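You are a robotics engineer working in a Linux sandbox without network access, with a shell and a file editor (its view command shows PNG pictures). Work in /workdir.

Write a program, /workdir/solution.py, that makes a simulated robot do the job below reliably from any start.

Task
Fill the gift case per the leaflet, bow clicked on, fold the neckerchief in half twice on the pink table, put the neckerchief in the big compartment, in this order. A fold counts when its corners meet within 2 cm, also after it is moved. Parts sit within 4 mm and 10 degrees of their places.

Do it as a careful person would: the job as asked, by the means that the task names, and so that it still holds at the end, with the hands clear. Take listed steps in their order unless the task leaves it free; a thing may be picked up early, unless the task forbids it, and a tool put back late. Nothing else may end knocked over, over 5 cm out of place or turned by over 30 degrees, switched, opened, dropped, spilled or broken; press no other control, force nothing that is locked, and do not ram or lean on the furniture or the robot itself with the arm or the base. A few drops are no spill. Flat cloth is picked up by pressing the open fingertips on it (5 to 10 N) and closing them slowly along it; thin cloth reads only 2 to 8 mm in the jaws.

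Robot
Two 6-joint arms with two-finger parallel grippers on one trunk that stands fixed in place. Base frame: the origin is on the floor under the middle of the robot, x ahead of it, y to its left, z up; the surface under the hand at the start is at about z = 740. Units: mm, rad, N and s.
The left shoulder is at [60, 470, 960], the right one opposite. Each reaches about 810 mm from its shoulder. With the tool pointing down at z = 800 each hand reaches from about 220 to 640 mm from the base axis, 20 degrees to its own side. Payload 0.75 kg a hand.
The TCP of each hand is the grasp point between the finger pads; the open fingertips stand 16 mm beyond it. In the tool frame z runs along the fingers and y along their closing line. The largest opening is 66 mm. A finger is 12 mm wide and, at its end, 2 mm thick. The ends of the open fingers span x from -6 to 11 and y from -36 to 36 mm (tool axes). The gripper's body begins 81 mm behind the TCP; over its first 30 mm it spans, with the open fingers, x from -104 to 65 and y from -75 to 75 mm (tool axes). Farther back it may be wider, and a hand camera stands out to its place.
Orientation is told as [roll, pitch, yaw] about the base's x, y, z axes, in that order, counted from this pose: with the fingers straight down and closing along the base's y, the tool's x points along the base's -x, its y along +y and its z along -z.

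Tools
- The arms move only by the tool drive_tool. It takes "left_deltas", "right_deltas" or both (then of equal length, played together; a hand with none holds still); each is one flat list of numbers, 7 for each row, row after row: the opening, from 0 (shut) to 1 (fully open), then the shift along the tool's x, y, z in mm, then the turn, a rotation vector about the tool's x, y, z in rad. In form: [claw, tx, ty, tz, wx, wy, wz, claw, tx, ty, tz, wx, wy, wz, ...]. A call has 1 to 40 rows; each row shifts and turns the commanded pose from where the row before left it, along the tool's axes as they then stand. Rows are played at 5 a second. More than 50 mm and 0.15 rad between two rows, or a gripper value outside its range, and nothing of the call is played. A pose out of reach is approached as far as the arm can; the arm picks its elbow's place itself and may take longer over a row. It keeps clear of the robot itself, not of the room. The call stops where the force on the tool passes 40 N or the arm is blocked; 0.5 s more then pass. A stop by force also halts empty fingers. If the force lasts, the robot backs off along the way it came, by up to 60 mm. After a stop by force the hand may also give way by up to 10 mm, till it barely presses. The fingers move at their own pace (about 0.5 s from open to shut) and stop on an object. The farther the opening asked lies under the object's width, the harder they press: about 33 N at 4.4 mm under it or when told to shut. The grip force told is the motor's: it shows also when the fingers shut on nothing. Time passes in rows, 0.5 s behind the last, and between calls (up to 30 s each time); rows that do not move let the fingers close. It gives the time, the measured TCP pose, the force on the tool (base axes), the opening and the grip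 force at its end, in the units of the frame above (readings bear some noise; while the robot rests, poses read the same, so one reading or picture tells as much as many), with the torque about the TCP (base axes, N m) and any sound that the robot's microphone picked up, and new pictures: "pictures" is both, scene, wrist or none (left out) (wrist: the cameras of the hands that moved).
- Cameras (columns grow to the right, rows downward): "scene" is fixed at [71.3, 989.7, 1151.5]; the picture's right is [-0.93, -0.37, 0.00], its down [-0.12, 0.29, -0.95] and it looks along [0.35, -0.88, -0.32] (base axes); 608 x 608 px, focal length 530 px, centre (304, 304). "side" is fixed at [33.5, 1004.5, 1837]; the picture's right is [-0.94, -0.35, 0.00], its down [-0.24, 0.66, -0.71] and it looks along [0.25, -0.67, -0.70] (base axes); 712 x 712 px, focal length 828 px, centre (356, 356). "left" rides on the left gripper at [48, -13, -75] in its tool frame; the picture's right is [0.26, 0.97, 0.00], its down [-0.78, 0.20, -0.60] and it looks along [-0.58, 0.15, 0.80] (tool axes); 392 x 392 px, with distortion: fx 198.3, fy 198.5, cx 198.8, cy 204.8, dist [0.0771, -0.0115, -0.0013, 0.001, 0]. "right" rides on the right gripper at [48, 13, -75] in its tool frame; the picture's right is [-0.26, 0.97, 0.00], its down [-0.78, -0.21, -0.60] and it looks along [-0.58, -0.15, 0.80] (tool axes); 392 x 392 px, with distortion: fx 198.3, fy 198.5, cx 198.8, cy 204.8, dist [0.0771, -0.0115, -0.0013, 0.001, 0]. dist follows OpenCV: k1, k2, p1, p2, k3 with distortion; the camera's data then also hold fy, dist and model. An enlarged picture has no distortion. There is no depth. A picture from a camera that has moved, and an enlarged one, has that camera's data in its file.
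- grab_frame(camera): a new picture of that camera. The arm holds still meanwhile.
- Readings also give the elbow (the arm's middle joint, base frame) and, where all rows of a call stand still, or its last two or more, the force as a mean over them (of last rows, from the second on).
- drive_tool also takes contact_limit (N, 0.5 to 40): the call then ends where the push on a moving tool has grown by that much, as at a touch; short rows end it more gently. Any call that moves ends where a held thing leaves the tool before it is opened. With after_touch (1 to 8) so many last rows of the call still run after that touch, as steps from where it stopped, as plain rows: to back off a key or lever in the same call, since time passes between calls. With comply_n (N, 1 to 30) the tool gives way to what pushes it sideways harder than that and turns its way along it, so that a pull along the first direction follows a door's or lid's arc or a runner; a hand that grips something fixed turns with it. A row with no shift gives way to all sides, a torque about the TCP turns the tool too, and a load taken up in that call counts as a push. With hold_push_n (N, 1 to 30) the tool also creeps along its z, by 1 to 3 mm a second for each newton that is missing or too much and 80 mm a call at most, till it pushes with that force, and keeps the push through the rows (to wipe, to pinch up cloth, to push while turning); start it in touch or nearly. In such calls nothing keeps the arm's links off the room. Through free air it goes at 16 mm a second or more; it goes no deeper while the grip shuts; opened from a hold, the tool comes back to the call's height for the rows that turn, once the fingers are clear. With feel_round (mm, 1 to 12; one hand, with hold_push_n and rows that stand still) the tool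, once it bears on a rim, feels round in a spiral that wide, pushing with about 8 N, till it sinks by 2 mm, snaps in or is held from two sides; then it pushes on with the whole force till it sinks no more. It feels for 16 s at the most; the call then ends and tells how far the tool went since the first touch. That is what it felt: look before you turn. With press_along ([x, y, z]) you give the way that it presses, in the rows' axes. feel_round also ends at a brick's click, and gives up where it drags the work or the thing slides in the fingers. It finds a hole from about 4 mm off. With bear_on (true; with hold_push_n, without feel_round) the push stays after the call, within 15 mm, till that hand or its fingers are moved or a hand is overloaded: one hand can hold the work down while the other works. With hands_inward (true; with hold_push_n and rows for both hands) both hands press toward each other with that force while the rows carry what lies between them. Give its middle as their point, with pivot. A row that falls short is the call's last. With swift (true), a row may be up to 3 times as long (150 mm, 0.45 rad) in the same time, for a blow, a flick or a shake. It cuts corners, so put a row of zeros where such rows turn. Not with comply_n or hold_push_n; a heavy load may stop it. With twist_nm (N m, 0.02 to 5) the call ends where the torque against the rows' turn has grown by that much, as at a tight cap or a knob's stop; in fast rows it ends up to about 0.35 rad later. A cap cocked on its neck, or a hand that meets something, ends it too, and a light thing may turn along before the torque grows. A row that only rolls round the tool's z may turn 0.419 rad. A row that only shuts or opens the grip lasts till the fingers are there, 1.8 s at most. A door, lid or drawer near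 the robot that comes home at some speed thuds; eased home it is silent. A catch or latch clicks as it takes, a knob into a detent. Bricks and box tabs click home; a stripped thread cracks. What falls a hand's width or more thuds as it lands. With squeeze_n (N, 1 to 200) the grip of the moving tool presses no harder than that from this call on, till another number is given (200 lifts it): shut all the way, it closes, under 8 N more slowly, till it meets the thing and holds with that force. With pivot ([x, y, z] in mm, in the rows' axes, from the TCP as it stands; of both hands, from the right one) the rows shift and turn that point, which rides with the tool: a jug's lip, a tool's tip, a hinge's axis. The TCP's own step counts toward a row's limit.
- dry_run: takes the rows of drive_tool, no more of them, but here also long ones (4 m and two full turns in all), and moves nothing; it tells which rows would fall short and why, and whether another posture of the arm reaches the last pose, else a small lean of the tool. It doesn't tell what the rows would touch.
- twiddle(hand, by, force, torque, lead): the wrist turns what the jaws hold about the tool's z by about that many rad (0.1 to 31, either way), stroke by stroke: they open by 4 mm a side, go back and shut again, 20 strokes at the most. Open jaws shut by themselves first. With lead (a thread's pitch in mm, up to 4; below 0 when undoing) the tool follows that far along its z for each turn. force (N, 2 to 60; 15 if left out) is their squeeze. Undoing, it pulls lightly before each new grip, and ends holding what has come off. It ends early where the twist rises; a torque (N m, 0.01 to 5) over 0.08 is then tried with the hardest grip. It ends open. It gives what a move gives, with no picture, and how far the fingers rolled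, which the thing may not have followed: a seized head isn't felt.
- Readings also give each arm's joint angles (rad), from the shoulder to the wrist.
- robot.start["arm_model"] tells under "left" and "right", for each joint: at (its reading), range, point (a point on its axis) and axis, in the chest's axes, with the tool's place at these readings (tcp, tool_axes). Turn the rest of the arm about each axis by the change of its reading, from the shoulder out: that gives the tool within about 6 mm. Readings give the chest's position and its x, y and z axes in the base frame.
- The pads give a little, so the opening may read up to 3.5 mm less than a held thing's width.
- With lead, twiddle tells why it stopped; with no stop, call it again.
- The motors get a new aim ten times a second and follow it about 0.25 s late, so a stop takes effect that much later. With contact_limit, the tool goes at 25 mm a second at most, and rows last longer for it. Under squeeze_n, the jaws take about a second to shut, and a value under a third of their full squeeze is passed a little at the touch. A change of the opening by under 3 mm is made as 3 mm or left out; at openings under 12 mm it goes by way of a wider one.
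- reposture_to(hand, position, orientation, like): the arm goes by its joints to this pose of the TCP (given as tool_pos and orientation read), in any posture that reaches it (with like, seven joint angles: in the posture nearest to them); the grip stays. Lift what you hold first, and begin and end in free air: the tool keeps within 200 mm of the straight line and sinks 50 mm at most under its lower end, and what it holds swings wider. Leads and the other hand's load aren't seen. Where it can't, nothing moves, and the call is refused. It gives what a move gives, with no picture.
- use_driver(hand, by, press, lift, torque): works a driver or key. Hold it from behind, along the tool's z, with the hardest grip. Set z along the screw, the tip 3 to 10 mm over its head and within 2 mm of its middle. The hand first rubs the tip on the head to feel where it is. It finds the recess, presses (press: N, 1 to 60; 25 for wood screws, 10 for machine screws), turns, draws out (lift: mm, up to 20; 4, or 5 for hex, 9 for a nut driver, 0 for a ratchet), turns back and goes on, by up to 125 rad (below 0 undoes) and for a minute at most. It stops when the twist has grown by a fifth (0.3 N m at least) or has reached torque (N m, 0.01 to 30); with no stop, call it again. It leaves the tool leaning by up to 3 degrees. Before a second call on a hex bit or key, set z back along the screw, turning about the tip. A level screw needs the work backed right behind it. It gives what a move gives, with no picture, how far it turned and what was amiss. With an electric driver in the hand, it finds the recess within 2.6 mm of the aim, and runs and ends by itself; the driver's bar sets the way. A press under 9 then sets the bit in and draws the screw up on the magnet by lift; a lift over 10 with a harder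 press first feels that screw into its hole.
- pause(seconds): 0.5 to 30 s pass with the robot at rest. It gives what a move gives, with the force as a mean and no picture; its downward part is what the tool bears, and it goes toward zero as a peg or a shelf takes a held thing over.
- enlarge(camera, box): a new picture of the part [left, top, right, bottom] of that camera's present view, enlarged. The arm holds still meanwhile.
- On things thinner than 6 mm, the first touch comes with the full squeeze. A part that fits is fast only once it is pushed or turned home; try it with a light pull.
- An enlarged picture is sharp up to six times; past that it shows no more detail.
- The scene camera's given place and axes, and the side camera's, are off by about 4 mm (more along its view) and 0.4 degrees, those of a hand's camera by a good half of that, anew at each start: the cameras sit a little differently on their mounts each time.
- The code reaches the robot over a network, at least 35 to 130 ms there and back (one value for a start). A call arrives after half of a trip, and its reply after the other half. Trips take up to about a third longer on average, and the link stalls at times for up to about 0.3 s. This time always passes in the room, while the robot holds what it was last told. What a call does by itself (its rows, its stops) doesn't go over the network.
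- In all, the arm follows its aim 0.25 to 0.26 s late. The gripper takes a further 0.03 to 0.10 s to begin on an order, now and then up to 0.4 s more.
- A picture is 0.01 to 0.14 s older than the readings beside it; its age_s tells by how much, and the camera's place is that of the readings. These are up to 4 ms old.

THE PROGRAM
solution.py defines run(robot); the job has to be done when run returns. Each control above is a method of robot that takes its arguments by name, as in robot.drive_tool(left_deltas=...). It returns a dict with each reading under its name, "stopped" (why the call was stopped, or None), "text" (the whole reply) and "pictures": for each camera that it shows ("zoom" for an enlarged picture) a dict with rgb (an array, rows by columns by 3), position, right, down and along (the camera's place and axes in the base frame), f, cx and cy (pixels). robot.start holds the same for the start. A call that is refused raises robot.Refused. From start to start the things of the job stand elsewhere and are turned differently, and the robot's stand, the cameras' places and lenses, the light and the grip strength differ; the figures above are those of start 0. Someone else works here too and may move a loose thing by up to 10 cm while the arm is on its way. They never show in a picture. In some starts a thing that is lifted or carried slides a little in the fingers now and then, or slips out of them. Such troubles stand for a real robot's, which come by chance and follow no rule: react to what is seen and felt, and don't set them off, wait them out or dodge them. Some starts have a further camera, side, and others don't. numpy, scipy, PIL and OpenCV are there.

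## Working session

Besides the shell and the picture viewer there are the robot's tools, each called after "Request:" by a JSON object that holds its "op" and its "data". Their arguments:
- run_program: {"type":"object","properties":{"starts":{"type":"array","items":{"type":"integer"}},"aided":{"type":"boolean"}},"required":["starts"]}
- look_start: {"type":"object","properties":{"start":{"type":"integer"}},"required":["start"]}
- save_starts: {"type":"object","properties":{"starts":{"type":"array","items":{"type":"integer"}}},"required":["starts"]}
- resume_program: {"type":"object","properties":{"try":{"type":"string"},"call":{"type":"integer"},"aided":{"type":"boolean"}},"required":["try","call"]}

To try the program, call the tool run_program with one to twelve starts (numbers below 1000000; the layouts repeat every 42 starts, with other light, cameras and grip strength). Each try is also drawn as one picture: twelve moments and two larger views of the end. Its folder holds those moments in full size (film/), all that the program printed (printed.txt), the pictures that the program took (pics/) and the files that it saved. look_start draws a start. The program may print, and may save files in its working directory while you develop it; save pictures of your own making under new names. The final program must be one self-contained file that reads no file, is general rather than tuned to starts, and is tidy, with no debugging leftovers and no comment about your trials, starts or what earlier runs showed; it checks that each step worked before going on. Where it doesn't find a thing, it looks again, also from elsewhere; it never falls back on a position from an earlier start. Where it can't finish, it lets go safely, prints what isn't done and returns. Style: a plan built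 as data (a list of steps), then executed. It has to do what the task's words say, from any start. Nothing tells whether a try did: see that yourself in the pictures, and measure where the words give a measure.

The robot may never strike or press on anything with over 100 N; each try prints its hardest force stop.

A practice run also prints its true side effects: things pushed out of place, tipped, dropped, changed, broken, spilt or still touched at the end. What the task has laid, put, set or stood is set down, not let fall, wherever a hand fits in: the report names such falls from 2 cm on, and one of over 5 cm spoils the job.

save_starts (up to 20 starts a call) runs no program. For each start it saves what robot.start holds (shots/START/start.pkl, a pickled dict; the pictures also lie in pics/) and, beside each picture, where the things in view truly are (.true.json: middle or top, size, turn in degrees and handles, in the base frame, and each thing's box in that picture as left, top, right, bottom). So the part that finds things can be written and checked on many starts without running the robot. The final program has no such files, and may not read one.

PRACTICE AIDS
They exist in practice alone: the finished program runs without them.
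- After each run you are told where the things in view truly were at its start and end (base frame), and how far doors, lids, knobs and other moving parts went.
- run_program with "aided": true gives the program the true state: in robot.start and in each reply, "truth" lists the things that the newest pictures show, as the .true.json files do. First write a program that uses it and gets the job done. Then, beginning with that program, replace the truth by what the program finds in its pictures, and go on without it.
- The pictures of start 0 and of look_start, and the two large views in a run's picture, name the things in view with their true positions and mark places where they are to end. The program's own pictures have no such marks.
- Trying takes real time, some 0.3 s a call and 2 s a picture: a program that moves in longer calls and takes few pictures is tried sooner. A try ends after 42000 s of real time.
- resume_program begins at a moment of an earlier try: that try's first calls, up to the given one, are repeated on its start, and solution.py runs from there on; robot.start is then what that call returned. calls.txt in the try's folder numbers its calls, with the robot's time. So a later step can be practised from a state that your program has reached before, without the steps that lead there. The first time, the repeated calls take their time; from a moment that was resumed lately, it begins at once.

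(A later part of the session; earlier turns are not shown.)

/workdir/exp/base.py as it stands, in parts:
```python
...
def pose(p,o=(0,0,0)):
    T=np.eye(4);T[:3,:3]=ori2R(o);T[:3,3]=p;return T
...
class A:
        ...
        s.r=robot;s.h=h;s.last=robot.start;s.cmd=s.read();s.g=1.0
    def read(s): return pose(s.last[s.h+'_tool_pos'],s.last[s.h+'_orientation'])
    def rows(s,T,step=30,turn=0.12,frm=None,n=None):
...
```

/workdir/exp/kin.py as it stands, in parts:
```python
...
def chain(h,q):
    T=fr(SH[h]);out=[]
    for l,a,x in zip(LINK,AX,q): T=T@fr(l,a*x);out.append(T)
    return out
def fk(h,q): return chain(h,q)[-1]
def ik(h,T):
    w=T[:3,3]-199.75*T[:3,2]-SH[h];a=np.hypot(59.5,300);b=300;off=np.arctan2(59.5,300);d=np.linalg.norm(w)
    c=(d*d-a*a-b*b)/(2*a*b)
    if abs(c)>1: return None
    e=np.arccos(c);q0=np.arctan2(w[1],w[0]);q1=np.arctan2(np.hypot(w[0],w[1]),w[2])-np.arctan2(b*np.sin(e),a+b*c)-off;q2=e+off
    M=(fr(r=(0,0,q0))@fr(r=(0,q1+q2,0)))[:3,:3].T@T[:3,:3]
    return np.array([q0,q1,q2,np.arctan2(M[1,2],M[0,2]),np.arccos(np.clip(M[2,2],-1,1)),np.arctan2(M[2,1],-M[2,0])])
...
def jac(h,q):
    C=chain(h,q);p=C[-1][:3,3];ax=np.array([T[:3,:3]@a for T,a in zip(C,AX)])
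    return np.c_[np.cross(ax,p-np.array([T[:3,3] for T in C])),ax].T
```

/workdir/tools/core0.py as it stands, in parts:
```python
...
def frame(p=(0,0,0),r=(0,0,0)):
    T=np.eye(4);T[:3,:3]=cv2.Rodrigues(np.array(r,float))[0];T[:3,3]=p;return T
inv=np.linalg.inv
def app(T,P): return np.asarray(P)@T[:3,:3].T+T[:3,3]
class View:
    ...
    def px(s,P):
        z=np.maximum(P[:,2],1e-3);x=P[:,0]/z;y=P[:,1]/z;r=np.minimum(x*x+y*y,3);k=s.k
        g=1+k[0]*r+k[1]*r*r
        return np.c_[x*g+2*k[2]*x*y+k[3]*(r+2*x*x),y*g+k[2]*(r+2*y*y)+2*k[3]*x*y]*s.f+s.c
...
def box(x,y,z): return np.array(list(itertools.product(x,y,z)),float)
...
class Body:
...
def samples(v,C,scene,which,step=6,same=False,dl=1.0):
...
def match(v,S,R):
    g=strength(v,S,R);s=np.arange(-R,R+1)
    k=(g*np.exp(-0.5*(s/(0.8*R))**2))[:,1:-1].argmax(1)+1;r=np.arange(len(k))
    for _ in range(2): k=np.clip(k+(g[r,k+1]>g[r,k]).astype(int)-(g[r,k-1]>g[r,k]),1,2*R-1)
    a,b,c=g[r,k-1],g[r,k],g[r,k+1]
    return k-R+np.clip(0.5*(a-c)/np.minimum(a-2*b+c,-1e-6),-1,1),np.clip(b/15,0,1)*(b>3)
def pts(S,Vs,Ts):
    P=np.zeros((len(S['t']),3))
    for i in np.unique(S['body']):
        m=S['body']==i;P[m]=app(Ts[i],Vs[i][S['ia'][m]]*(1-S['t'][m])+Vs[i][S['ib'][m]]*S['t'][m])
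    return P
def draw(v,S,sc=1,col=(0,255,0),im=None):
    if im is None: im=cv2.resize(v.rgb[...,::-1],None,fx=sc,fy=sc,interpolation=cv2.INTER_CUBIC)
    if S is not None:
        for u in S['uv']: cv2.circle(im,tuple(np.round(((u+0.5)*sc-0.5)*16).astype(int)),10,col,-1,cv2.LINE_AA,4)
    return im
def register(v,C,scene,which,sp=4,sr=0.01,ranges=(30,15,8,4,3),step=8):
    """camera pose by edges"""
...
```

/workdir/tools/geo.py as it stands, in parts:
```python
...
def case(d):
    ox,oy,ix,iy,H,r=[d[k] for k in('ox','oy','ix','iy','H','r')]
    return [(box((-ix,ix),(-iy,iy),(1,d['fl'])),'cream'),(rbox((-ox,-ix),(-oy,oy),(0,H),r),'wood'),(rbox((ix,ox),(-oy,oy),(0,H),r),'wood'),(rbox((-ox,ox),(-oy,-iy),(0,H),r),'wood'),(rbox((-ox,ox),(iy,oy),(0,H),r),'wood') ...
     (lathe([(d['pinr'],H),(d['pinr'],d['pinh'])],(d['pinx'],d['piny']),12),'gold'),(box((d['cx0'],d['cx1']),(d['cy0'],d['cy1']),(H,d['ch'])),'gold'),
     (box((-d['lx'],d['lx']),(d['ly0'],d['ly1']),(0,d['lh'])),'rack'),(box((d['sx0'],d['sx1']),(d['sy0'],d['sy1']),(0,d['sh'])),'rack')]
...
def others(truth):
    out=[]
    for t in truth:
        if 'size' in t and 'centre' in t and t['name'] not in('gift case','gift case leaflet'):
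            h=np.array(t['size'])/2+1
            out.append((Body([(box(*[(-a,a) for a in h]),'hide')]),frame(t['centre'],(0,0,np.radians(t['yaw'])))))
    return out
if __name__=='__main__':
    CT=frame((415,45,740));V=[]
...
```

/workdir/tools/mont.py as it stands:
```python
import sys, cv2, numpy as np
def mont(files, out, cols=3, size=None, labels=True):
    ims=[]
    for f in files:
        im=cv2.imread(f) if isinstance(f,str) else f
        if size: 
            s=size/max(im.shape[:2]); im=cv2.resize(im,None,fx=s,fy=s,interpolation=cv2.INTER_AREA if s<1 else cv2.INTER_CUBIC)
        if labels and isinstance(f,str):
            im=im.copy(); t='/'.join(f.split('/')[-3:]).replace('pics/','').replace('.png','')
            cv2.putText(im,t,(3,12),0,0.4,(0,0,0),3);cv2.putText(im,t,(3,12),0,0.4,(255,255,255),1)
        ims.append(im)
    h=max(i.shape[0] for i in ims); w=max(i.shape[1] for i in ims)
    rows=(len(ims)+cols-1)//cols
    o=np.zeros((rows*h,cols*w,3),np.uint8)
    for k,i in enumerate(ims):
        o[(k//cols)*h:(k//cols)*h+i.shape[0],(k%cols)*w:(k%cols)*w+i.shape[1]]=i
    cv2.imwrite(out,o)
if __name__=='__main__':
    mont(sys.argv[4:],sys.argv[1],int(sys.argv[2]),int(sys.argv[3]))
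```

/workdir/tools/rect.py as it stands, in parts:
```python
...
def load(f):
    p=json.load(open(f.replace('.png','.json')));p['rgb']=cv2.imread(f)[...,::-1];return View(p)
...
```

Request:
{"op": "run_program", "data": {"starts": [1,6,8], "aided": true}}

```text
start 1: the program ran to its end; ended at 227 s after 189 calls; force stops 0; side effects: none; picture: runs/005_start1/film.png
truly, at the start (base frame, mm): long divider middle [415.0, 202.0, 765.0], turned 0.0 degrees; short divider middle [285.0, 333.0, 765.0], turned -90.0 degrees; short divider middle [285.0, 297.0, 765.0], turned -90.0 degrees; short divider middle [285.0, 261.0, 765.0], turned -90.0 degrees; greeting card middle [285.0, 369.0, 767.0], turned 0.0 degrees; soap box middle [642.0, 387.0, 779.0], turned -51.0 degrees; rose water bottle middle [327.0, 462.0, 785.0], turned -22.0 degrees; amber oil bottle middle [364.0, 338.0, 785.0], turned 147.0 degrees; incense box middle [543.0, 365.0, 779.0], turned -153.0 degrees; red bow middle [650.0, 154.0, 752.0], turned 178.0 degrees; neckerchief middle [415.0, -256.0, 740.0], its own corners [[257.0, -75.0, 740.0], [234.0, -414.0, 740.0], [573.0, -437.0, 740.0], [596.0, -98.0, 740.0]], 100% lying open; pink table top [580.0, -70.0, 740.0], turned -90.0 degrees; big compartment top [447.0, 45.0, 746.0], turned -90.0 degrees; gift case middle [415.0, 45.0, 765.0], turned -90.0 degrees
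truly, at the end (base frame, mm): long divider middle [415.0, 202.0, 765.0], turned 0.0 degrees; short divider middle [285.0, 333.0, 765.0], turned -90.0 degrees; short divider middle [285.0, 297.0, 765.0], turned -90.0 degrees; short divider middle [285.0, 261.0, 765.0], turned -90.0 degrees; greeting card middle [285.0, 369.0, 767.0], turned 0.0 degrees; soap box middle [642.0, 387.0, 779.0], turned -51.0 degrees; rose water bottle middle [327.0, 462.0, 785.0], turned -22.0 degrees; amber oil bottle middle [364.0, 338.0, 785.0], turned 147.0 degrees; incense box middle [543.0, 365.0, 779.0], turned -153.0 degrees; red bow middle [650.0, 154.0, 752.0], turned 178.0 degrees; neckerchief middle [415.0, -256.0, 740.0], its own corners [[257.0, -75.0, 740.0], [234.0, -414.0, 740.0], [573.0, -437.0, 740.0], [596.0, -98.0, 740.0]], 100% lying open; pink table top [580.0, -70.0, 740.0], turned -90.0 degrees; big compartment top [447.0, 45.0, 746.0], turned -90.0 degrees

start 6: the program ran to its end; ended at 248 s after 189 calls; force stops 0; side effects: none; picture: runs/005_start6/film.png
truly, at the start (base frame, mm): long divider middle [415.0, 202.0, 765.0], turned 0.0 degrees; short divider middle [285.0, 333.0, 765.0], turned -90.0 degrees; short divider middle [285.0, 297.0, 765.0], turned -90.0 degrees; short divider middle [285.0, 261.0, 765.0], turned -90.0 degrees; greeting card middle [285.0, 369.0, 767.0], turned 0.0 degrees; soap box middle [480.0, 416.0, 779.0], turned 10.0 degrees; rose water bottle middle [722.0, 339.0, 785.0], turned 175.0 degrees; amber oil bottle middle [609.0, 175.0, 785.0], turned -69.0 degrees; incense box middle [618.0, 265.0, 779.0], turned 105.0 degrees; red bow middle [475.0, 271.0, 752.0], turned -138.0 degrees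; neckerchief middle [437.0, -290.0, 740.0], its own corners [[325.0, -77.0, 740.0], [224.0, -402.0, 740.0], [549.0, -503.0, 740.0], [650.0, -178.0, 740.0]], 100% lying open; pink table top [580.0, -70.0, 740.0], turned -90.0 degrees; big compartment top [447.0, 45.0, 746.0], turned -90.0 degrees; gift case middle [415.0, 45.0, 765.0], turned -90.0 degrees
truly, at the end (base frame, mm): long divider middle [415.0, 202.0, 765.0], turned 0.0 degrees; short divider middle [285.0, 333.0, 765.0], turned -90.0 degrees; short divider middle [285.0, 297.0, 765.0], turned -90.0 degrees; short divider middle [285.0, 261.0, 765.0], turned -90.0 degrees; greeting card middle [285.0, 369.0, 767.0], turned 0.0 degrees; soap box middle [480.0, 416.0, 779.0], turned 10.0 degrees; rose water bottle middle [722.0, 339.0, 785.0], turned 175.0 degrees; amber oil bottle middle [609.0, 175.0, 785.0], turned -69.0 degrees; incense box middle [618.0, 265.0, 779.0], turned 105.0 degrees; red bow middle [475.0, 271.0, 752.0], turned -138.0 degrees; neckerchief middle [437.0, -290.0, 740.0], its own corners [[325.0, -77.0, 740.0], [224.0, -402.0, 740.0], [549.0, -503.0, 740.0], [650.0, -178.0, 740.0]], 100% lying open; pink table top [580.0, -70.0, 740.0], turned -90.0 degrees; big compartment top [447.0, 45.0, 746.0], turned -90.0 degrees

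start 8: the program ran to its end; ended at 237 s after 189 calls; force stops 0; side effects: none; picture: runs/005_start8/film.png
truly, at the start (base frame, mm): long divider middle [415.0, 202.0, 765.0], turned 0.0 degrees; short divider middle [285.0, 333.0, 765.0], turned -90.0 degrees; short divider middle [285.0, 297.0, 765.0], turned -90.0 degrees; short divider middle [285.0, 261.0, 765.0], turned -90.0 degrees; greeting card middle [285.0, 369.0, 767.0], turned 0.0 degrees; soap box middle [547.0, 302.0, 779.0], turned -98.0 degrees; rose water bottle middle [600.0, 227.0, 785.0], turned 114.0 degrees; amber oil bottle middle [311.0, 457.0, 785.0], turned -39.0 degrees; incense box middle [390.0, 319.0, 779.0], turned -162.0 degrees; red bow middle [669.0, 400.0, 752.0], turned 19.0 degrees; neckerchief middle [445.0, -333.0, 740.0], its own corners [[258.0, -181.0, 740.0], [293.0, -520.0, 740.0], [632.0, -485.0, 740.0], [597.0, -146.0, 740.0]], 100% lying open; pink table top [580.0, -70.0, 740.0], turned -90.0 degrees; big compartment top [447.0, 45.0, 746.0], turned -90.0 degrees; gift case middle [415.0, 45.0, 765.0], turned -90.0 degrees
truly, at the end (base frame, mm): long divider middle [415.0, 202.0, 765.0], turned 0.0 degrees; short divider middle [285.0, 333.0, 765.0], turned -90.0 degrees; short divider middle [285.0, 297.0, 765.0], turned -90.0 degrees; short divider middle [285.0, 261.0, 765.0], turned -90.0 degrees; greeting card middle [285.0, 369.0, 767.0], turned 0.0 degrees; soap box middle [547.0, 302.0, 779.0], turned -98.0 degrees; rose water bottle middle [600.0, 227.0, 785.0], turned 114.0 degrees; amber oil bottle middle [311.0, 457.0, 785.0], turned -39.0 degrees; incense box middle [390.0, 319.0, 779.0], turned -162.0 degrees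; red bow middle [669.0, 400.0, 752.0], turned 19.0 degrees; neckerchief middle [445.0, -333.0, 740.0], its own corners [[258.0, -181.0, 740.0], [293.0, -520.0, 740.0], [632.0, -485.0, 740.0], [597.0, -146.0, 740.0]], 100% lying open; pink table top [580.0, -70.0, 740.0], turned -90.0 degrees; big compartment top [447.0, 45.0, 746.0], turned -90.0 degrees
```

```bash
cd /workdir; df -h . | tail -1; cat > tmp/f.py <<'EOF'
import sys;sys.path.insert(0,'tools')
from geo import *
L=pickle.load(open('runs/005_start1/log.pkl','rb'));ims=[]
for tag in('fing','fingz'):
  for e in [e for e in L if e['tag']==tag and e['h']=='left'][:4]:
    p=list(e['r']['pictures'].values())[0];ims.append((255*(p['rgb'][...,::-1]/255.)**0.6).astype(np.uint8));print(e['r']['left_opening'],e['r']['left_finger_force'])
mont(ims,'tmp/a.png',4,392)
EOF
python3 tmp/f.py
```

```text
/dev/vda        252G  1.9G   80G   3% /
66.0 0.1
40.0 0.0
20.0 0.1
0.0 23.2
66.0 0.1
40.0 0.0
20.0 0.1
0.0 23.2
```

View /workdir/tmp/a.png

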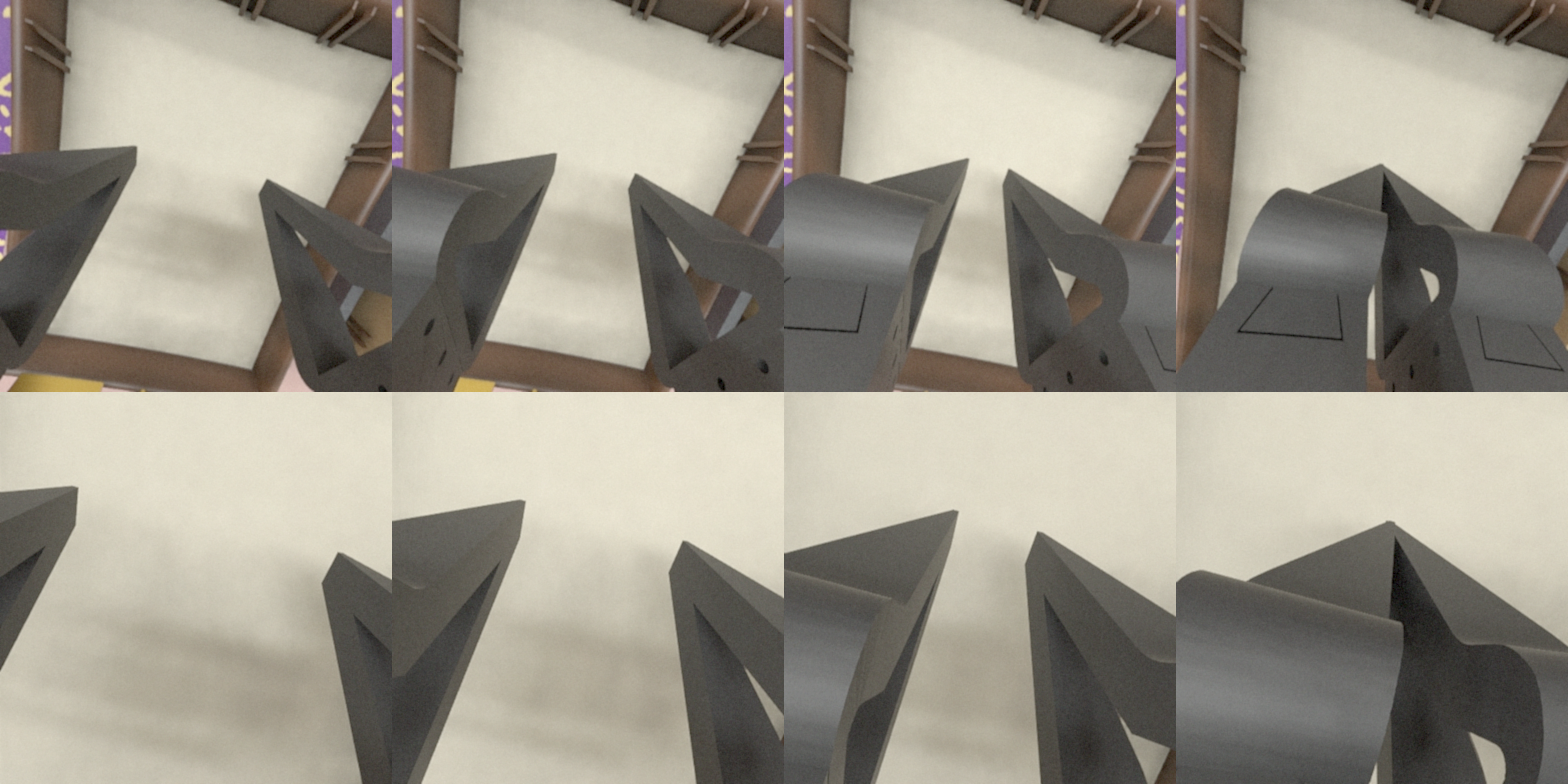

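```bash
cd /workdir && cat > tools/fing.py <<'EOF'
import sys;sys.path.insert(0,'tools');sys.path.insert(0,'exp')
from geo import *
from base import pose
F=dict(tx0=-6.,tx1=6.,ty0=0.,ty1=2.,tz=16.,nx=19.,ny0=4.,ny1=21.,fx=-35.,fy0=5.,fy1=25.,kx=24.,kz=-53.,kr=6.,ky0=6.,ky1=24.)
def finger(d):
    tip=np.vstack([box((d['tx0'],d['tx1']),(d['ty0'],d['ty1']),(d['tz'],)),box((d['nx'],),(d['ny0'],d['ny1']),(-35,)),box((d['fx'],),(d['fy0'],d['fy1']),(-55,))])
    a=np.radians([-10,20,50,80,110,150,200])
    kn=np.vstack([box((d['kx']+d['kr']*np.cos(t),),(d['ky0'],d['ky1']),(d['kz']+d['kr']*np.sin(t),)) for t in a])
    base=np.vstack([box((d['kx']+d['kr']-0.3,),(d['ky0']-0.5,d['ky1']+1),(d['kz']-1,)),box((d['fx']-3,),(d['fy0']-1,d['fy1']),(-55,-80)),box((23,),(d['ky0']-0.5,d['ky1']+2),(-80,))])
    return [(tip,'finger'),(kn,'finger'),(base,'hide')]
def hand(d,op): return [((p+[0,op/2,0])*[1,s,1],m) for s in(1,-1) for p,m in finger(d)]
if __name__=='__main__':
    V=[];cams={};C0={}
    BG=(Body([(box((-3000,3000),(-3000,3000),(200,210)),'cream')]),np.eye(4))
    for s in(1,6,8):
        for e in pickle.load(open(f'runs/005_start{s}/log.pkl','rb')):
            if e['tag'] in('fing','fingz'):
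                h=e['h'];r=e['r'];v=View(list(r['pictures'].values())[0]);V.append(dict(v=v,key=(s,h),op=r[h+'_opening']))
                cams[(s,h)]=C0[(s,h)]=inv(pose(r[h+'_tool_pos'],r[h+'_orientation']))@v.T
    np.set_printoptions(precision=4);print(np.mean([C0[(s,'left')] for s in(1,6,8)],0),np.mean([C0[(s,'right')] for s in(1,6,8)],0));np.set_printoptions(precision=2)
    keys=list(cams);names=list(F);N=len(names);I=np.eye(4)
    for R0 in (16,14,10,8,6,4,3,3):
        Js=[];offs=[];ws=[];scs=[];H0=np.zeros(N+6*len(keys));g0=H0.copy();H0[:N]=0.5
        for e in V:
            B=Body(hand(F,e['op']));Vd=[np.vstack([p for p,m in hand(dict(F,**{k:F[k]+0.01}),e['op'])]) for k in names]
            v=e['v'];C=cams[e['key']];S=samples(v,C,[(B,I),BG],[0],5);e['S']=S
            P=pts(S,[B.V],[I]);R=R0;off,w=match(v,S,R);J=np.zeros((len(P),len(H0)));k=N+6*keys.index(e['key'])
            res=lambda C,P:((v.px(app(inv(C),P))-S['uv'])*S['n']).sum(1)
            for i in range(N): J[:,i]=res(C,pts(S,[Vd[i]],[I]))*100
            sig=np.r_[2,2,3,[0.004]*3];E=inv(C0[e['key']])@C;x=np.r_[E[:3,3],Rot.from_matrix(E[:3,:3]).as_rotvec()];H0[k:k+6]=4/sig**2;g0[k:k+6]=-4*x/sig**2
            for i in range(6):
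                x=np.zeros(6);x[i]=sig[i]*1e-3;J[:,k+i]=res(C@frame(x[:3],x[3:]),P)/x[i]
            Js.append(J);offs.append(off);ws.append(w);scs.append(np.full(len(w),R))
        J,off,w,sc=map(np.concatenate,(Js,offs,ws,scs));d=np.zeros(len(H0));H0[4]=1e5
        for f in (1,2,3,4,4,4):
            r=off-J@d;W=w/(1+(r*f/sc)**2)**2;d=np.linalg.solve(J.T@(W[:,None]*J)+np.diag(H0),J.T@(W*off)+g0)
        for i,k in enumerate(names): F[k]+=d[i]
        for i,k in enumerate(keys): cams[k]=cams[k]@frame(d[N+6*i:N+6*i+3],d[N+6*i+3:N+6*i+6])
    print(np.median(np.abs(r)),{k:round(float(x),2) for k,x in F.items()})
    for k in keys: E=inv(C0[k])@cams[k];print(k,E[:3,3],np.degrees(Rot.from_matrix(E[:3,:3]).as_rotvec()),cams[k][:3,3])
    pickle.dump((F,cams),open('tmp/fing.pkl','wb'))
    mont([draw(e['v'],e['S']) for e in V[0:8:2]+V[11:18:2]],'tmp/a.png',4,392)
EOF
python3 tools/fing.py
```

```text
[[  0.2568  -0.7755  -0.5768  46.7429]
 [  0.9665   0.2054   0.1542 -13.0256]
 [ -0.0011  -0.597    0.8022 -73.6353]
 [  0.       0.       0.       1.    ]] [[ -0.2553  -0.7758  -0.5771  48.2707]
 [  0.9669  -0.2052  -0.152   12.5038]
 [ -0.0005  -0.5967   0.8024 -74.4578]
 [  0.       0.       0.       1.    ]]
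0.18082280472330337 {'tx0': -0.65, 'tx1': 9.72, 'ty0': -0.04, 'ty1': 0.25, 'tz': 16.0, 'nx': 20.11, 'ny0': 3.69, 'ny1': 22.48, 'fx': -25.94, 'fy0': 7.03, 'fy1': 11.37, 'kx': 21.44, 'kz': -48.83, 'kr': 7.11, 'ky0': 9.62, 'ky1': 25.06}
(1, 'left') [-0.31 -1.39 -3.45] [ 0.11 -0.03 -0.27] [ 49.69 -14.17 -75.62]
(1, 'right') [ 2.6  -0.57  0.38] [-0.04 -0.25  0.08] [ 48.14  15.07 -73.94]
(6, 'left') [ 1.13  0.6  -0.27] [-0.14  0.19  0.2 ] [ 46.78 -11.8  -74.2 ]
(6, 'right') [0.62 0.38 3.22] [-0.09 -0.26  0.35] [ 45.75  12.46 -72.13]
(8, 'left') [ 1.33 -1.06 -5.99] [ 0.22 -0.06 -0.15] [ 51.34 -12.9  -77.77]
(8, 'right') [2.15 1.45 4.72] [-0.16 -0.42  0.05] [ 43.76  13.65 -71.39]
```

View /workdir/tmp/a.png

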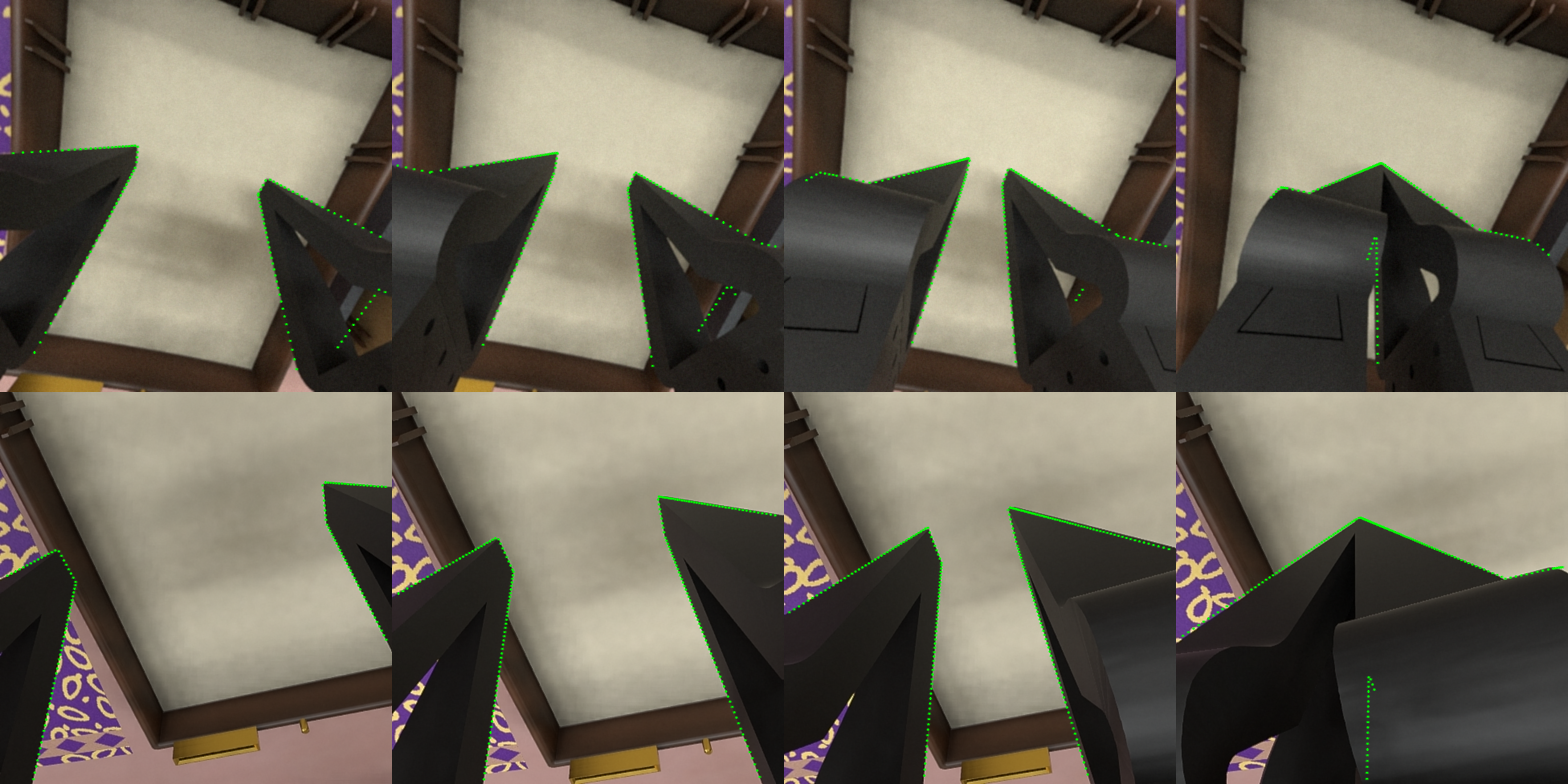

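```bash
cd /workdir && cat > tools/reg.py <<'EOF'
import sys;sys.path.insert(0,'tools');sys.path.insert(0,'exp')
from fing import *
from kin import *
import json
D,_=pickle.load(open('tmp/geo.pkl','rb'));F,mounts=pickle.load(open('tmp/fing.pkl','rb'))
B=Body(case(D));CT=frame((415,45,740));out=[];ims=[]
for s in(1,6,8):
    ot=others(json.load(open(f'shots/{s}/pics/000_side.true.json'))['things'])
    for e in pickle.load(open(f'runs/005_start{s}/log.pkl','rb')):
        r=e['r'];h=e['h']
        if not r['pictures'] or h not in r['pictures']: continue
        v=View(r['pictures'][h]);T=pose(r[h+'_tool_pos'],r[h+'_orientation']);M=mounts[(s,h)]
        Hb=Body([(p.mean(0)+(p-p.mean(0))*1.05,'hide') for p,m in hand(F,r[h+'_opening'])])
        C=T@M
        for rg in((30,15,10,6,4),(4,6,4,3,3)):
            C,S,m=register(v,C,[(B,CT),TABLE,(Hb,C@inv(M))]+ot,[0],8,0.05,rg,4)
        Tt=C@inv(M);out.append(dict(s=s,h=h,tag=e['tag'],read=T,true=Tt,cmd=e['cmd'],m=m,n=len(S['uv']),F=r[h+'_ft_force']+r[h+'_torque'],q=r[h+'_joint angles']))
        if s==1 and h=='left': print(e['tag'],T[:3,3].round(),'dp',(Tt-T)[:3,3],'dr',np.degrees(Rot.from_matrix(Tt[:3,:3]@T[:3,:3].T).as_rotvec()),'dq',np.degrees(ik(h,Tt)-ik(h,T)),round(m,2),len(S['uv']))
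pickle.dump(out,open('tmp/reg.pkl','wb'))
for s in(1,6,8):
  for h in('left','right'):
    o=[x for x in out if x['s']==s and x['h']==h and x['m']<0.3];dq=np.degrees([ik(h,x['true'])-ik(h,x['read']) for x in o]);dp=np.array([(x['true']-x['read'])[:3,3] for x in o])
    print(s,h,len(o),'dq',np.median(dq,0),dq.std(0),'dp',dp.mean(0),dp.std(0))
EOF
python3 tools/reg.py
```

```text
 [381.  46. 900.] dp [-2.89  3.13  3.04] dr [-3.46  3.5   1.02] dq [ 1.8  -1.63  2.47 -4.98 -1.34  1.75] 0.33 281
 [381.  43. 800.] dp [0.51 0.85 6.39] dr [-3.98  3.39  1.72] dq [ 1.94 -1.31  2.15 -5.09 -1.01  2.01] 0.19 186
fing [381.  42. 800.] dp [0.56 0.92 6.46] dr [-3.98  3.5   1.68] dq [ 1.96 -1.24  2.04 -5.15 -0.87  2.05] 0.18 178
fing [382.  42. 800.] dp [0.58 0.65 6.53] dr [-3.91  3.57  1.62] dq [ 1.94 -1.07  1.7  -5.13 -0.6   2.01] 0.15 153
fing [381.  43. 799.] dp [-25.66  11.4   -7.21] dr [-1.47  6.83 -0.64] dq [ 0.79 -2.26  7.65 -5.58 -0.96  3.69] 1.23 149
fing [382.  42. 799.] dp [3.33 8.82 7.35] dr [-7.84  3.57  1.45] dq [ 3.62 -4.46  8.51 -7.74 -5.72  6.44] 0.43 140
fing [382.  42. 799.] dp [0.63 0.5  6.57] dr [-3.99  3.5   1.72] dq [ 1.94 -1.16  1.87 -5.16 -0.8   1.98] 0.18 177
 [380.  44. 888.] dp [-2.86  3.02  3.26] dr [-3.57  3.54  1.11] dq [ 1.82 -1.71  2.61 -5.06 -1.47  1.78] 0.33 282
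pose [400. 144. 950.] dp [-2.57  2.37  2.76] dr [-4.19  3.18  1.2 ] dq [ 2.22 -1.17  1.49 -5.33 -0.74  2.1 ] 0.19 279
pose [402.  17. 940.] dp [-2.01  3.72  1.59] dr [-3.03  3.67  0.33] dq [ 1.78 -1.51  2.25 -4.96 -1.14  1.59] 0.31 249
pose [317.  32. 879.] dp [-1.29  2.4   3.08] dr [-2.95  3.86  1.63] dq [ 1.91 -1.14  1.52 -5.02 -0.84  1.79] 0.19 340
pose [349. 238. 953.] dp [-0.7  -1.56  5.67] dr [-3.84  2.28  2.05] dq [ 2.08 -0.49  0.04 -5.07  0.6   1.83] 0.26 274
dith [350. 238. 954.] dp [-0.06 -1.41  5.8 ] dr [-3.93  2.42  1.93] dq [ 2.25 -0.35 -0.13 -5.25  0.79  2.13] 0.26 272
dith [346. 239. 956.] dp [-0.54 -1.56  5.8 ] dr [-3.93  2.46  1.96] dq [ 2.23 -0.4  -0.09 -5.27  0.8   2.07] 0.27 270
dith [349. 240. 958.] dp [-0.44 -1.41  6.03] dr [-3.99  2.36  1.94] dq [ 2.24 -0.46 -0.04 -5.27  0.73  2.09] 0.26 271
dith [349. 236. 954.] dp [-0.39 -1.33  5.86] dr [-3.92  2.41  1.99] dq [ 2.22 -0.44 -0.05 -5.22  0.74  2.05] 0.27 275
dith [349. 237. 959.] dp [-0.56 -1.61  6.21] dr [-3.92  2.34  1.91] dq [ 2.15 -0.48 -0.07 -5.16  0.73  1.97] 0.27 273
dith [347. 239. 950.] dp [-0.56 -1.5   5.83] dr [-3.96  2.3   2.01] dq [ 2.19 -0.51  0.06 -5.23  0.61  2.09] 0.28 270
pose [348.  -9. 955.] dp [-4.39  1.51  2.03] dr [-2.43  3.79 -0.17] dq [ 1.31 -1.59  2.69 -4.52 -1.15  1.01] 0.3 272
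pose [419.  88. 914.] dp [-1.51  0.47  2.01] dr [-3.28  4.03  0.91] dq [ 1.86 -0.11 -0.23 -5.11  0.65  1.57] 0.19 298
pose [400.  51. 929.] dp [-2.22  2.1   3.2 ] dr [-3.47  3.81  0.79] dq [ 1.87 -1.13  1.56 -5.15 -0.59  1.44] 0.32 186
pose [346. 100. 909.] dp [-5.46  5.71  0.64] dr [-3.16  2.23  2.31] dq [ 1.24 -1.87  2.92 -4.57 -2.21  1.09] 0.44 319
dith [346.  99. 910.] dp [1.24 2.12 3.36] dr [-2.19  3.26  2.62] dq [ 1.73 -0.31 -0.33 -4.88  0.89  1.37] 0.38 304
dith [343. 102. 912.] dp [-4.91  4.94  1.1 ] dr [-2.88  2.36  2.32] dq [ 1.19 -1.63  2.35 -4.4  -1.6   0.92] 0.39 324
dith [345. 100. 917.] dp [-5.62  5.61  0.79] dr [-2.99  2.28  2.28] dq [ 1.16 -1.82  2.74 -4.39 -1.92  0.89] 0.43 316
dith [344.  99. 910.] dp [0.95 2.3  3.22] dr [-2.15  3.2   2.57] dq [ 1.7  -0.38 -0.21 -4.8   0.79  1.37] 0.33 306
dith [345.  98. 917.] dp [-5.74  6.37  0.26] dr [-3.11  2.16  2.27] dq [ 1.2  -1.97  3.11 -4.37 -2.32  0.92] 0.47 313
dith [343. 102. 908.] dp [-4.73  5.17  1.39] dr [-2.86  2.46  2.51] dq [ 1.25 -1.62  2.28 -4.49 -1.45  0.87] 0.35 329
pose [322.  97. 932.] dp [-0.95 -0.67  5.33] dr [-2.64  4.59  1.85] dq [ 2.16  0.07 -1.01 -5.44  1.58  1.72] 0.58 286
pose [350. 126. 936.] dp [ 1.41 -1.25  6.5 ] dr [-2.36  4.82  1.54] dq [ 2.31  0.94 -2.62 -5.28  3.13  2.03] 0.4 311
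pose [388. 109. 910.] dp [-1.73  2.11  2.52] dr [-3.75  3.5   1.56] dq [ 2.12 -0.91  1.18 -5.33 -0.52  2.05] 0.31 351
pose [430. 113. 935.] dp [2.07 1.44 6.96] dr [-4.22  2.92  1.27] dq [ 2.22 -0.35  0.25 -5.5   0.5   2.15] 0.16 201
dith [432. 113. 935.] dp [2.45 1.4  7.07] dr [-4.31  2.95  1.29] dq [ 2.26 -0.29  0.17 -5.58  0.53  2.18] 0.14 200
dith [428. 111. 944.] dp [-2.41 -0.62  9.38] dr [-3.58  2.21  1.67] dq [ 1.31 -1.18  0.95 -4.37 -0.07  0.61] 0.21 171
dith [432. 113. 946.] dp [-4.56 -2.55 11.17] dr [-3.05  1.83  1.93] dq [ 0.7  -1.41  0.85 -3.52 -0.02 -0.55] 0.22 168
dith [432. 111. 940.] dp [1.52 1.74 7.3 ] dr [-4.36  2.82  1.15] dq [ 2.22 -0.57  0.59 -5.58  0.25  2.29] 0.15 192
dith [432. 113. 941.] dp [-3.16 -2.69 11.26] dr [-3.06  2.19  1.88] dq [ 0.89 -0.97  0.14 -3.74  0.59 -0.43] 0.25 175
dith [432. 113. 938.] dp [1.49 1.28 7.14] dr [-4.24  2.74  1.21] dq [ 2.12 -0.51  0.5  -5.42  0.27  2.13] 0.15 196
pose [344. 130. 939.] dp [-2.81  1.89  3.15] dr [-3.53  3.55  1.45] dq [ 2.14 -1.    1.06 -5.18 -0.31  2.14] 0.22 342
pose [326.  26. 900.] dp [-1.12  2.12  5.15] dr [-2.59  4.62  1.46] dq [ 2.06 -0.61  0.22 -5.43  0.71  1.8 ] 0.27 190
pose [422.  25. 933.] dp [-3.85  1.5   3.31] dr [-3.01  3.27 -0.02] dq [ 1.35 -2.24  3.77 -4.47 -1.72  0.88] 0.17 218
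pose [437.  61. 895.] dp [-2.49  1.36  5.65] dr [-3.24  2.91  1.52] dq [ 1.45 -1.16  1.3  -4.57 -0.31  0.91] 0.18 219
dith [437.  62. 895.] dp [-2.7   1.1   5.74] dr [-3.19  2.85  1.57] dq [ 1.39 -1.16  1.27 -4.48 -0.3   0.8 ] 0.19 218
dith [435.  62. 905.] dp [-3.26  0.7   5.29] dr [-3.06  2.75  1.69] dq [ 1.24 -1.14  1.29 -4.27 -0.37  0.45] 0.2 221
dith [437.  62. 910.] dp [-0.05  4.56  6.45] dr [-3.95  3.7   0.72] dq [ 2.34 -1.12  1.17 -5.96  0.12  2.78] 0.3 250
dith [437.  60. 896.] dp [-3.    1.17  5.78] dr [-3.2   2.81  1.65] dq [ 1.36 -1.27  1.46 -4.45 -0.44  0.69] 0.16 220
dith [437.  60. 902.] dp [-2.98  1.09  5.81] dr [-3.21  2.75  1.59] dq [ 1.34 -1.27  1.46 -4.41 -0.48  0.67] 0.16 218
dith [435.  62. 897.] dp [-2.73  1.6   5.17] dr [-3.3   2.8   1.66] dq [ 1.44 -1.3   1.65 -4.55 -0.65  0.84] 0.19 220
pose [413.  98. 924.] dp [-2.7   2.35  3.24] dr [-3.97  3.3   1.06] dq [ 1.97 -1.36  1.88 -5.19 -0.96  1.82] 0.22 287
pose [366. -18. 886.] dp [-3.4   6.31  4.22] dr [-3.54  3.97  0.55] dq [ 1.9  -3.29  5.35 -5.39 -3.    1.88] 0.23 256
pose [335.  85. 933.] dp [-1.73  0.43  3.37] dr [-2.96  3.98  1.45] dq [ 1.95 -0.46  0.19 -5.08  0.29  1.69] 0.26 396
pose [333. 122. 934.] dp [-1.41  2.93  1.69] dr [-2.39  3.69  2.32] dq [ 1.96 -0.53  0.06 -5.2   0.51  1.74] 0.3 342
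dith [335. 122. 934.] dp [-1.94  6.53 -0.07] dr [-3.15  3.44  2.13] dq [ 2.35 -1.37  1.72 -5.59 -1.11  2.36] 0.28 324
dith [331. 125. 938.] dp [-1.74  5.94 -0.11] dr [-3.06  3.43  2.1 ] dq [ 2.31 -1.24  1.52 -5.5  -1.    2.29] 0.25 342
dith [332. 124. 939.] dp [-1.8   6.23  0.12] dr [-3.09  3.51  2.12] dq [ 2.36 -1.29  1.53 -5.64 -0.93  2.38] 0.21 331
dith [333. 123. 933.] dp [-1.75  1.69  1.91] dr [-2.01  3.55  2.4 ] dq [ 1.64 -0.29 -0.37 -4.74  0.95  1.21] 0.24 336
dith [332. 123. 940.] dp [-1.88  6.41  0.04] dr [-3.14  3.46  2.03] dq [ 2.37 -1.36  1.66 -5.62 -1.07  2.42] 0.23 328
dith [332. 124. 933.] dp [-1.57  1.26  2.17] dr [-1.91  3.67  2.33] dq [ 1.66 -0.15 -0.64 -4.85  1.22  1.4 ] 0.25 342
1 left 41 dq [ 1.96 -1.14  1.06 -5.16 -0.3   1.88] [0.42 0.6  1.16 0.5  0.87 0.73] dp [-1.42  1.27  4.85] [1.7  2.34 2.7 ]
1 right 36 dq [-0.3   0.14 -0.65  0.94  0.46  0.67] [0.23 0.85 1.81 0.36 1.25 0.4 ] dp [-0.16  0.63  1.17] [1.12 1.41 1.43]
6 left 48 dq [-0.1  -2.02  3.04 -2.5  -4.45 -0.98] [0.47 0.99 1.97 0.65 1.37 0.87] dp [-4.88 -8.03  5.62] [2.73 2.12 2.31]
6 right 37 dq [-1.26 -1.07  0.54  4.18 -0.59  0.27] [0.29 1.12 2.43 0.36 1.59 0.47] dp [-2.73 -0.04  4.65] [1.69 1.82 1.74]
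8 left 56 dq [-0.12  0.13 -0.21  0.27  0.12  1.91] [0.32 0.44 0.81 0.43 0.64 0.58] dp [ 0.19 -0.82  0.18] [1.47 1.5  0.93]Traceback (most recent call last):
  File "/workdir/tools/reg.py", line 22, in <module>
    o=[x for x in out if x['s']==s and x['h']==h and x['m']<0.3];dq=np.degrees([ik(h,x['true'])-ik(h,x['read']) for x in o]);dp=np.array([(x['true']-x['read'])[:3,3] for x in o])
                                                                                ~~~~~~~~~~~~~~~^~~~~~~~~~~~~~~~
TypeError: unsupported operand type(s) for -: 'NoneType' and 'float'
```

```bash
cd /workdir && cat > tools/bund.py <<'EOF'
import sys;sys.path.insert(0,'tools');sys.path.insert(0,'exp')
from fing import *
from kin import *
import json
D,_=pickle.load(open('tmp/geo.pkl','rb'));F,mounts=pickle.load(open('tmp/fing.pkl','rb'));reg=pickle.load(open('tmp/reg.pkl','rb'))
ribs=[(box((-135,-130.5),(y-6,y+6),(5,36)),'hide') for y in(-50,0,50)]+[(box((-85.5,-72.5),(s*100,s*95.5),(5,36)),'hide') for s in(1,-1)]
B=Body(case(D)+ribs);CT=frame((415,45,740))
def grav(h,q):
    C=chain(h,q);ms=[(0.8,app(C[1],[20,0,220])),(0.7,app(C[3],[0,0,170])),(0.9,app(C[5],[-10,0,-110]))];first=[1,3,5]
    return np.array([sum(np.cross(p-C[i][:3,3],[0,0,-9.81e-3*m])@(C[i][:3,:3]@AX[i]) for (m,p),f in zip(ms,first) if f>=i) for i in range(6)])
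def model(h,e,x): return frame(x[12:15])@fk(h,e['q']+x[:6]+x[6:12]*e['g']+x[26:32]*e['sg'])@frame(x[15:18],x[18:21])
out=[]
for s in(1,6,8):
  ot=others(json.load(open(f'shots/{s}/pics/000_side.true.json'))['things']);LG=pickle.load(open(f'runs/005_start{s}/log.pkl','rb'))
  for h in('left','right'):
    M=mounts[(s,h)];E=[]
    for e in LG:
        r=e['r']
        if e['h']!=h or not r['pictures'] or h not in r['pictures'] or r[h+'_opening']<60: continue
        T=pose(r[h+'_tool_pos'],r[h+'_orientation']);q=ik(h,T);E.append(dict(v=View(r['pictures'][h]),q=q,g=grav(h,q),T=T,tag=e['tag'],sg=np.tanh((ik(h,e['cmd'])-q)/0.003),dq=ik(h,e['cmd'])-q))
    Hb=Body([(p.mean(0)+(p-p.mean(0))*1.08,'hide') for p,m in hand(F,66)])
    x=np.zeros(32);x[:6]=np.median([ik(h,o['true'])-ik(h,o['read']) for o in reg if o['s']==s and o['h']==h and ik(h,o['true']) is not None],0)
    sig=np.r_[[0.05]*6,1e-9,0.003,0.005,0.02,0.02,1e-9,[float(sys.argv[1])]*3,[1]*3,[0.004]*3,[2,2,2,0.02,1],[float(sys.argv[2])]*6]
    f0,c0,k0=E[0]['v'].f.copy(),E[0]['v'].c.copy(),E[0]['v'].k.copy()
    def setv(v,x): v.f=f0+x[21];v.c=c0+x[22:24];v.k=k0+[x[24],0,0,0,0]
    for R in(8,5,3,3):
        Js=[];offs=[];ws=[]
        for e in E:
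            v=e['v'];setv(v,x);T=model(h,e,x);S=samples(v,T@M,[(B,CT),TABLE,(Hb,T)]+ot,[0],5);P=pts(S,[B.V],[CT]);off,w=match(v,S,R);J=[]
            br=np.sign([sum(COL[a])-sum(COL[b]) for a,b in zip(S['mi'],S['mo'])])
            for dx in np.diag(sig*1e-3):
                setv(v,x+dx);J.append((((v.px(app(inv(model(h,e,x+dx)@M),P))-S['uv'])*S['n']).sum(1)+dx[25]*br)*1e3)
            setv(v,x);off=off-x[25]*br
            Js.append(np.array(J).T);offs.append(off);ws.append(w*(0.2 if e['tag']=='dith' else 1));e.update(S=S,off=off,w=w,P=P,Tm=T)
        J,off,w=map(np.concatenate,(Js,offs,ws));d=np.zeros(len(x))
        for f in (1,2,3,4,4,5):
            r=off-J@d;W=w/(1+(r*f/R)**2)**2;d=np.linalg.solve(J.T@(W[:,None]*J)+np.eye(len(x)),J.T@(W*off)-x/sig)
        x+=d*sig
    print(s,h,'med',np.median(np.abs(r)).round(3),'off',np.degrees(x[:6]),'comp',np.degrees(x[7:11]),'base',x[12:15],'tool',x[15:18],np.degrees(x[18:21]),'intr',x[21:24],x[24].round(4),x[25].round(2),'lash',np.degrees(x[26:]))
    dd=[]
    for e,Jx in zip(E,Js):
        v=e['v'];sg=np.r_[[0.004]*6];off=e['off']-Jx@d
        J=Jx[:,:6]/0.05*sg;z=np.zeros(6)
        for f in(1.5,1,.7,.5,.5):
            r=off-J@z;W=e['w']/(1+(r/f)**2)**2;z=np.linalg.solve(J.T@(W[:,None]*J)+np.eye(6),J.T@(W*off))
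        dd.append(np.r_[jac(h,e['q'])@(z*sg)*[1,1,1,57,57,57],np.degrees(z*sg),np.median(np.abs(r))])
    dd=np.array(dd);print('    rest rms',np.sqrt((dd**2).mean(0)),'max',np.abs(dd).max(0)[:6])
EOF
python3 tools/bund.py 0.01 1e-6;  python3 tools/bund.py 3 0.005
```

```text
1 left med 0.399 off [ 1.78 -0.31  0.41 -4.89  0.39  1.39] comp [ 0.02 -0.09 -0.2  -0.4 ] base [-0.  0.  0.] tool [-0.21  0.7  -0.02] [ 0.28 -0.    0.01] intr [-1.52  0.1  -0.81] 0.0005 -0.07 lash [ 0.  0. -0. -0.  0. -0.]
    rest rms [0.33 0.23 0.25 0.04 0.06 0.08 0.04 0.04 0.03 0.06 0.05 0.05 0.3 ] max [0.83 0.5  0.78 0.13 0.16 0.18]
1 left med 0.361 off [ 1.58  0.41 -0.67 -4.97  0.25  1.21] comp [-0.03  0.06 -0.7  -0.07] base [-0.65  4.18  0.77] tool [-0.67  0.61  0.17] [0.21 0.09 0.01] intr [-0.94  0.34 -0.4 ] -0.0009 -0.07 lash [-0.01  0.   -0.   -0.06  0.01  0.  ]
    rest rms [0.18 0.22 0.3  0.03 0.04 0.06 0.03 0.04 0.02 0.04 0.04 0.04 0.29] max [0.63 0.6  1.15 0.07 0.11 0.15]Traceback (most recent call last):
  File "/workdir/tools/bund.py", line 20, in <module>
    T=pose(r[h+'_tool_pos'],r[h+'_orientation']);q=ik(h,T);E.append(dict(v=View(r['pictures'][h]),q=q,g=grav(h,q),T=T,tag=e['tag'],sg=np.tanh((ik(h,e['cmd'])-q)/0.003),dq=ik(h,e['cmd'])-q))
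                                                                                                                                               ~~~~~~~~~~~~~~^~
TypeError: unsupported operand type(s) for -: 'NoneType' and 'float'
Traceback (most recent call last):
  File "/workdir/tools/bund.py", line 20, in <module>
    T=pose(r[h+'_tool_pos'],r[h+'_orientation']);q=ik(h,T);E.append(dict(v=View(r['pictures'][h]),q=q,g=grav(h,q),T=T,tag=e['tag'],sg=np.tanh((ik(h,e['cmd'])-q)/0.003),dq=ik(h,e['cmd'])-q))
                                                                                                                                               ~~~~~~~~~~~~~~^~
TypeError: unsupported operand type(s) for -: 'NoneType' and 'float'
```

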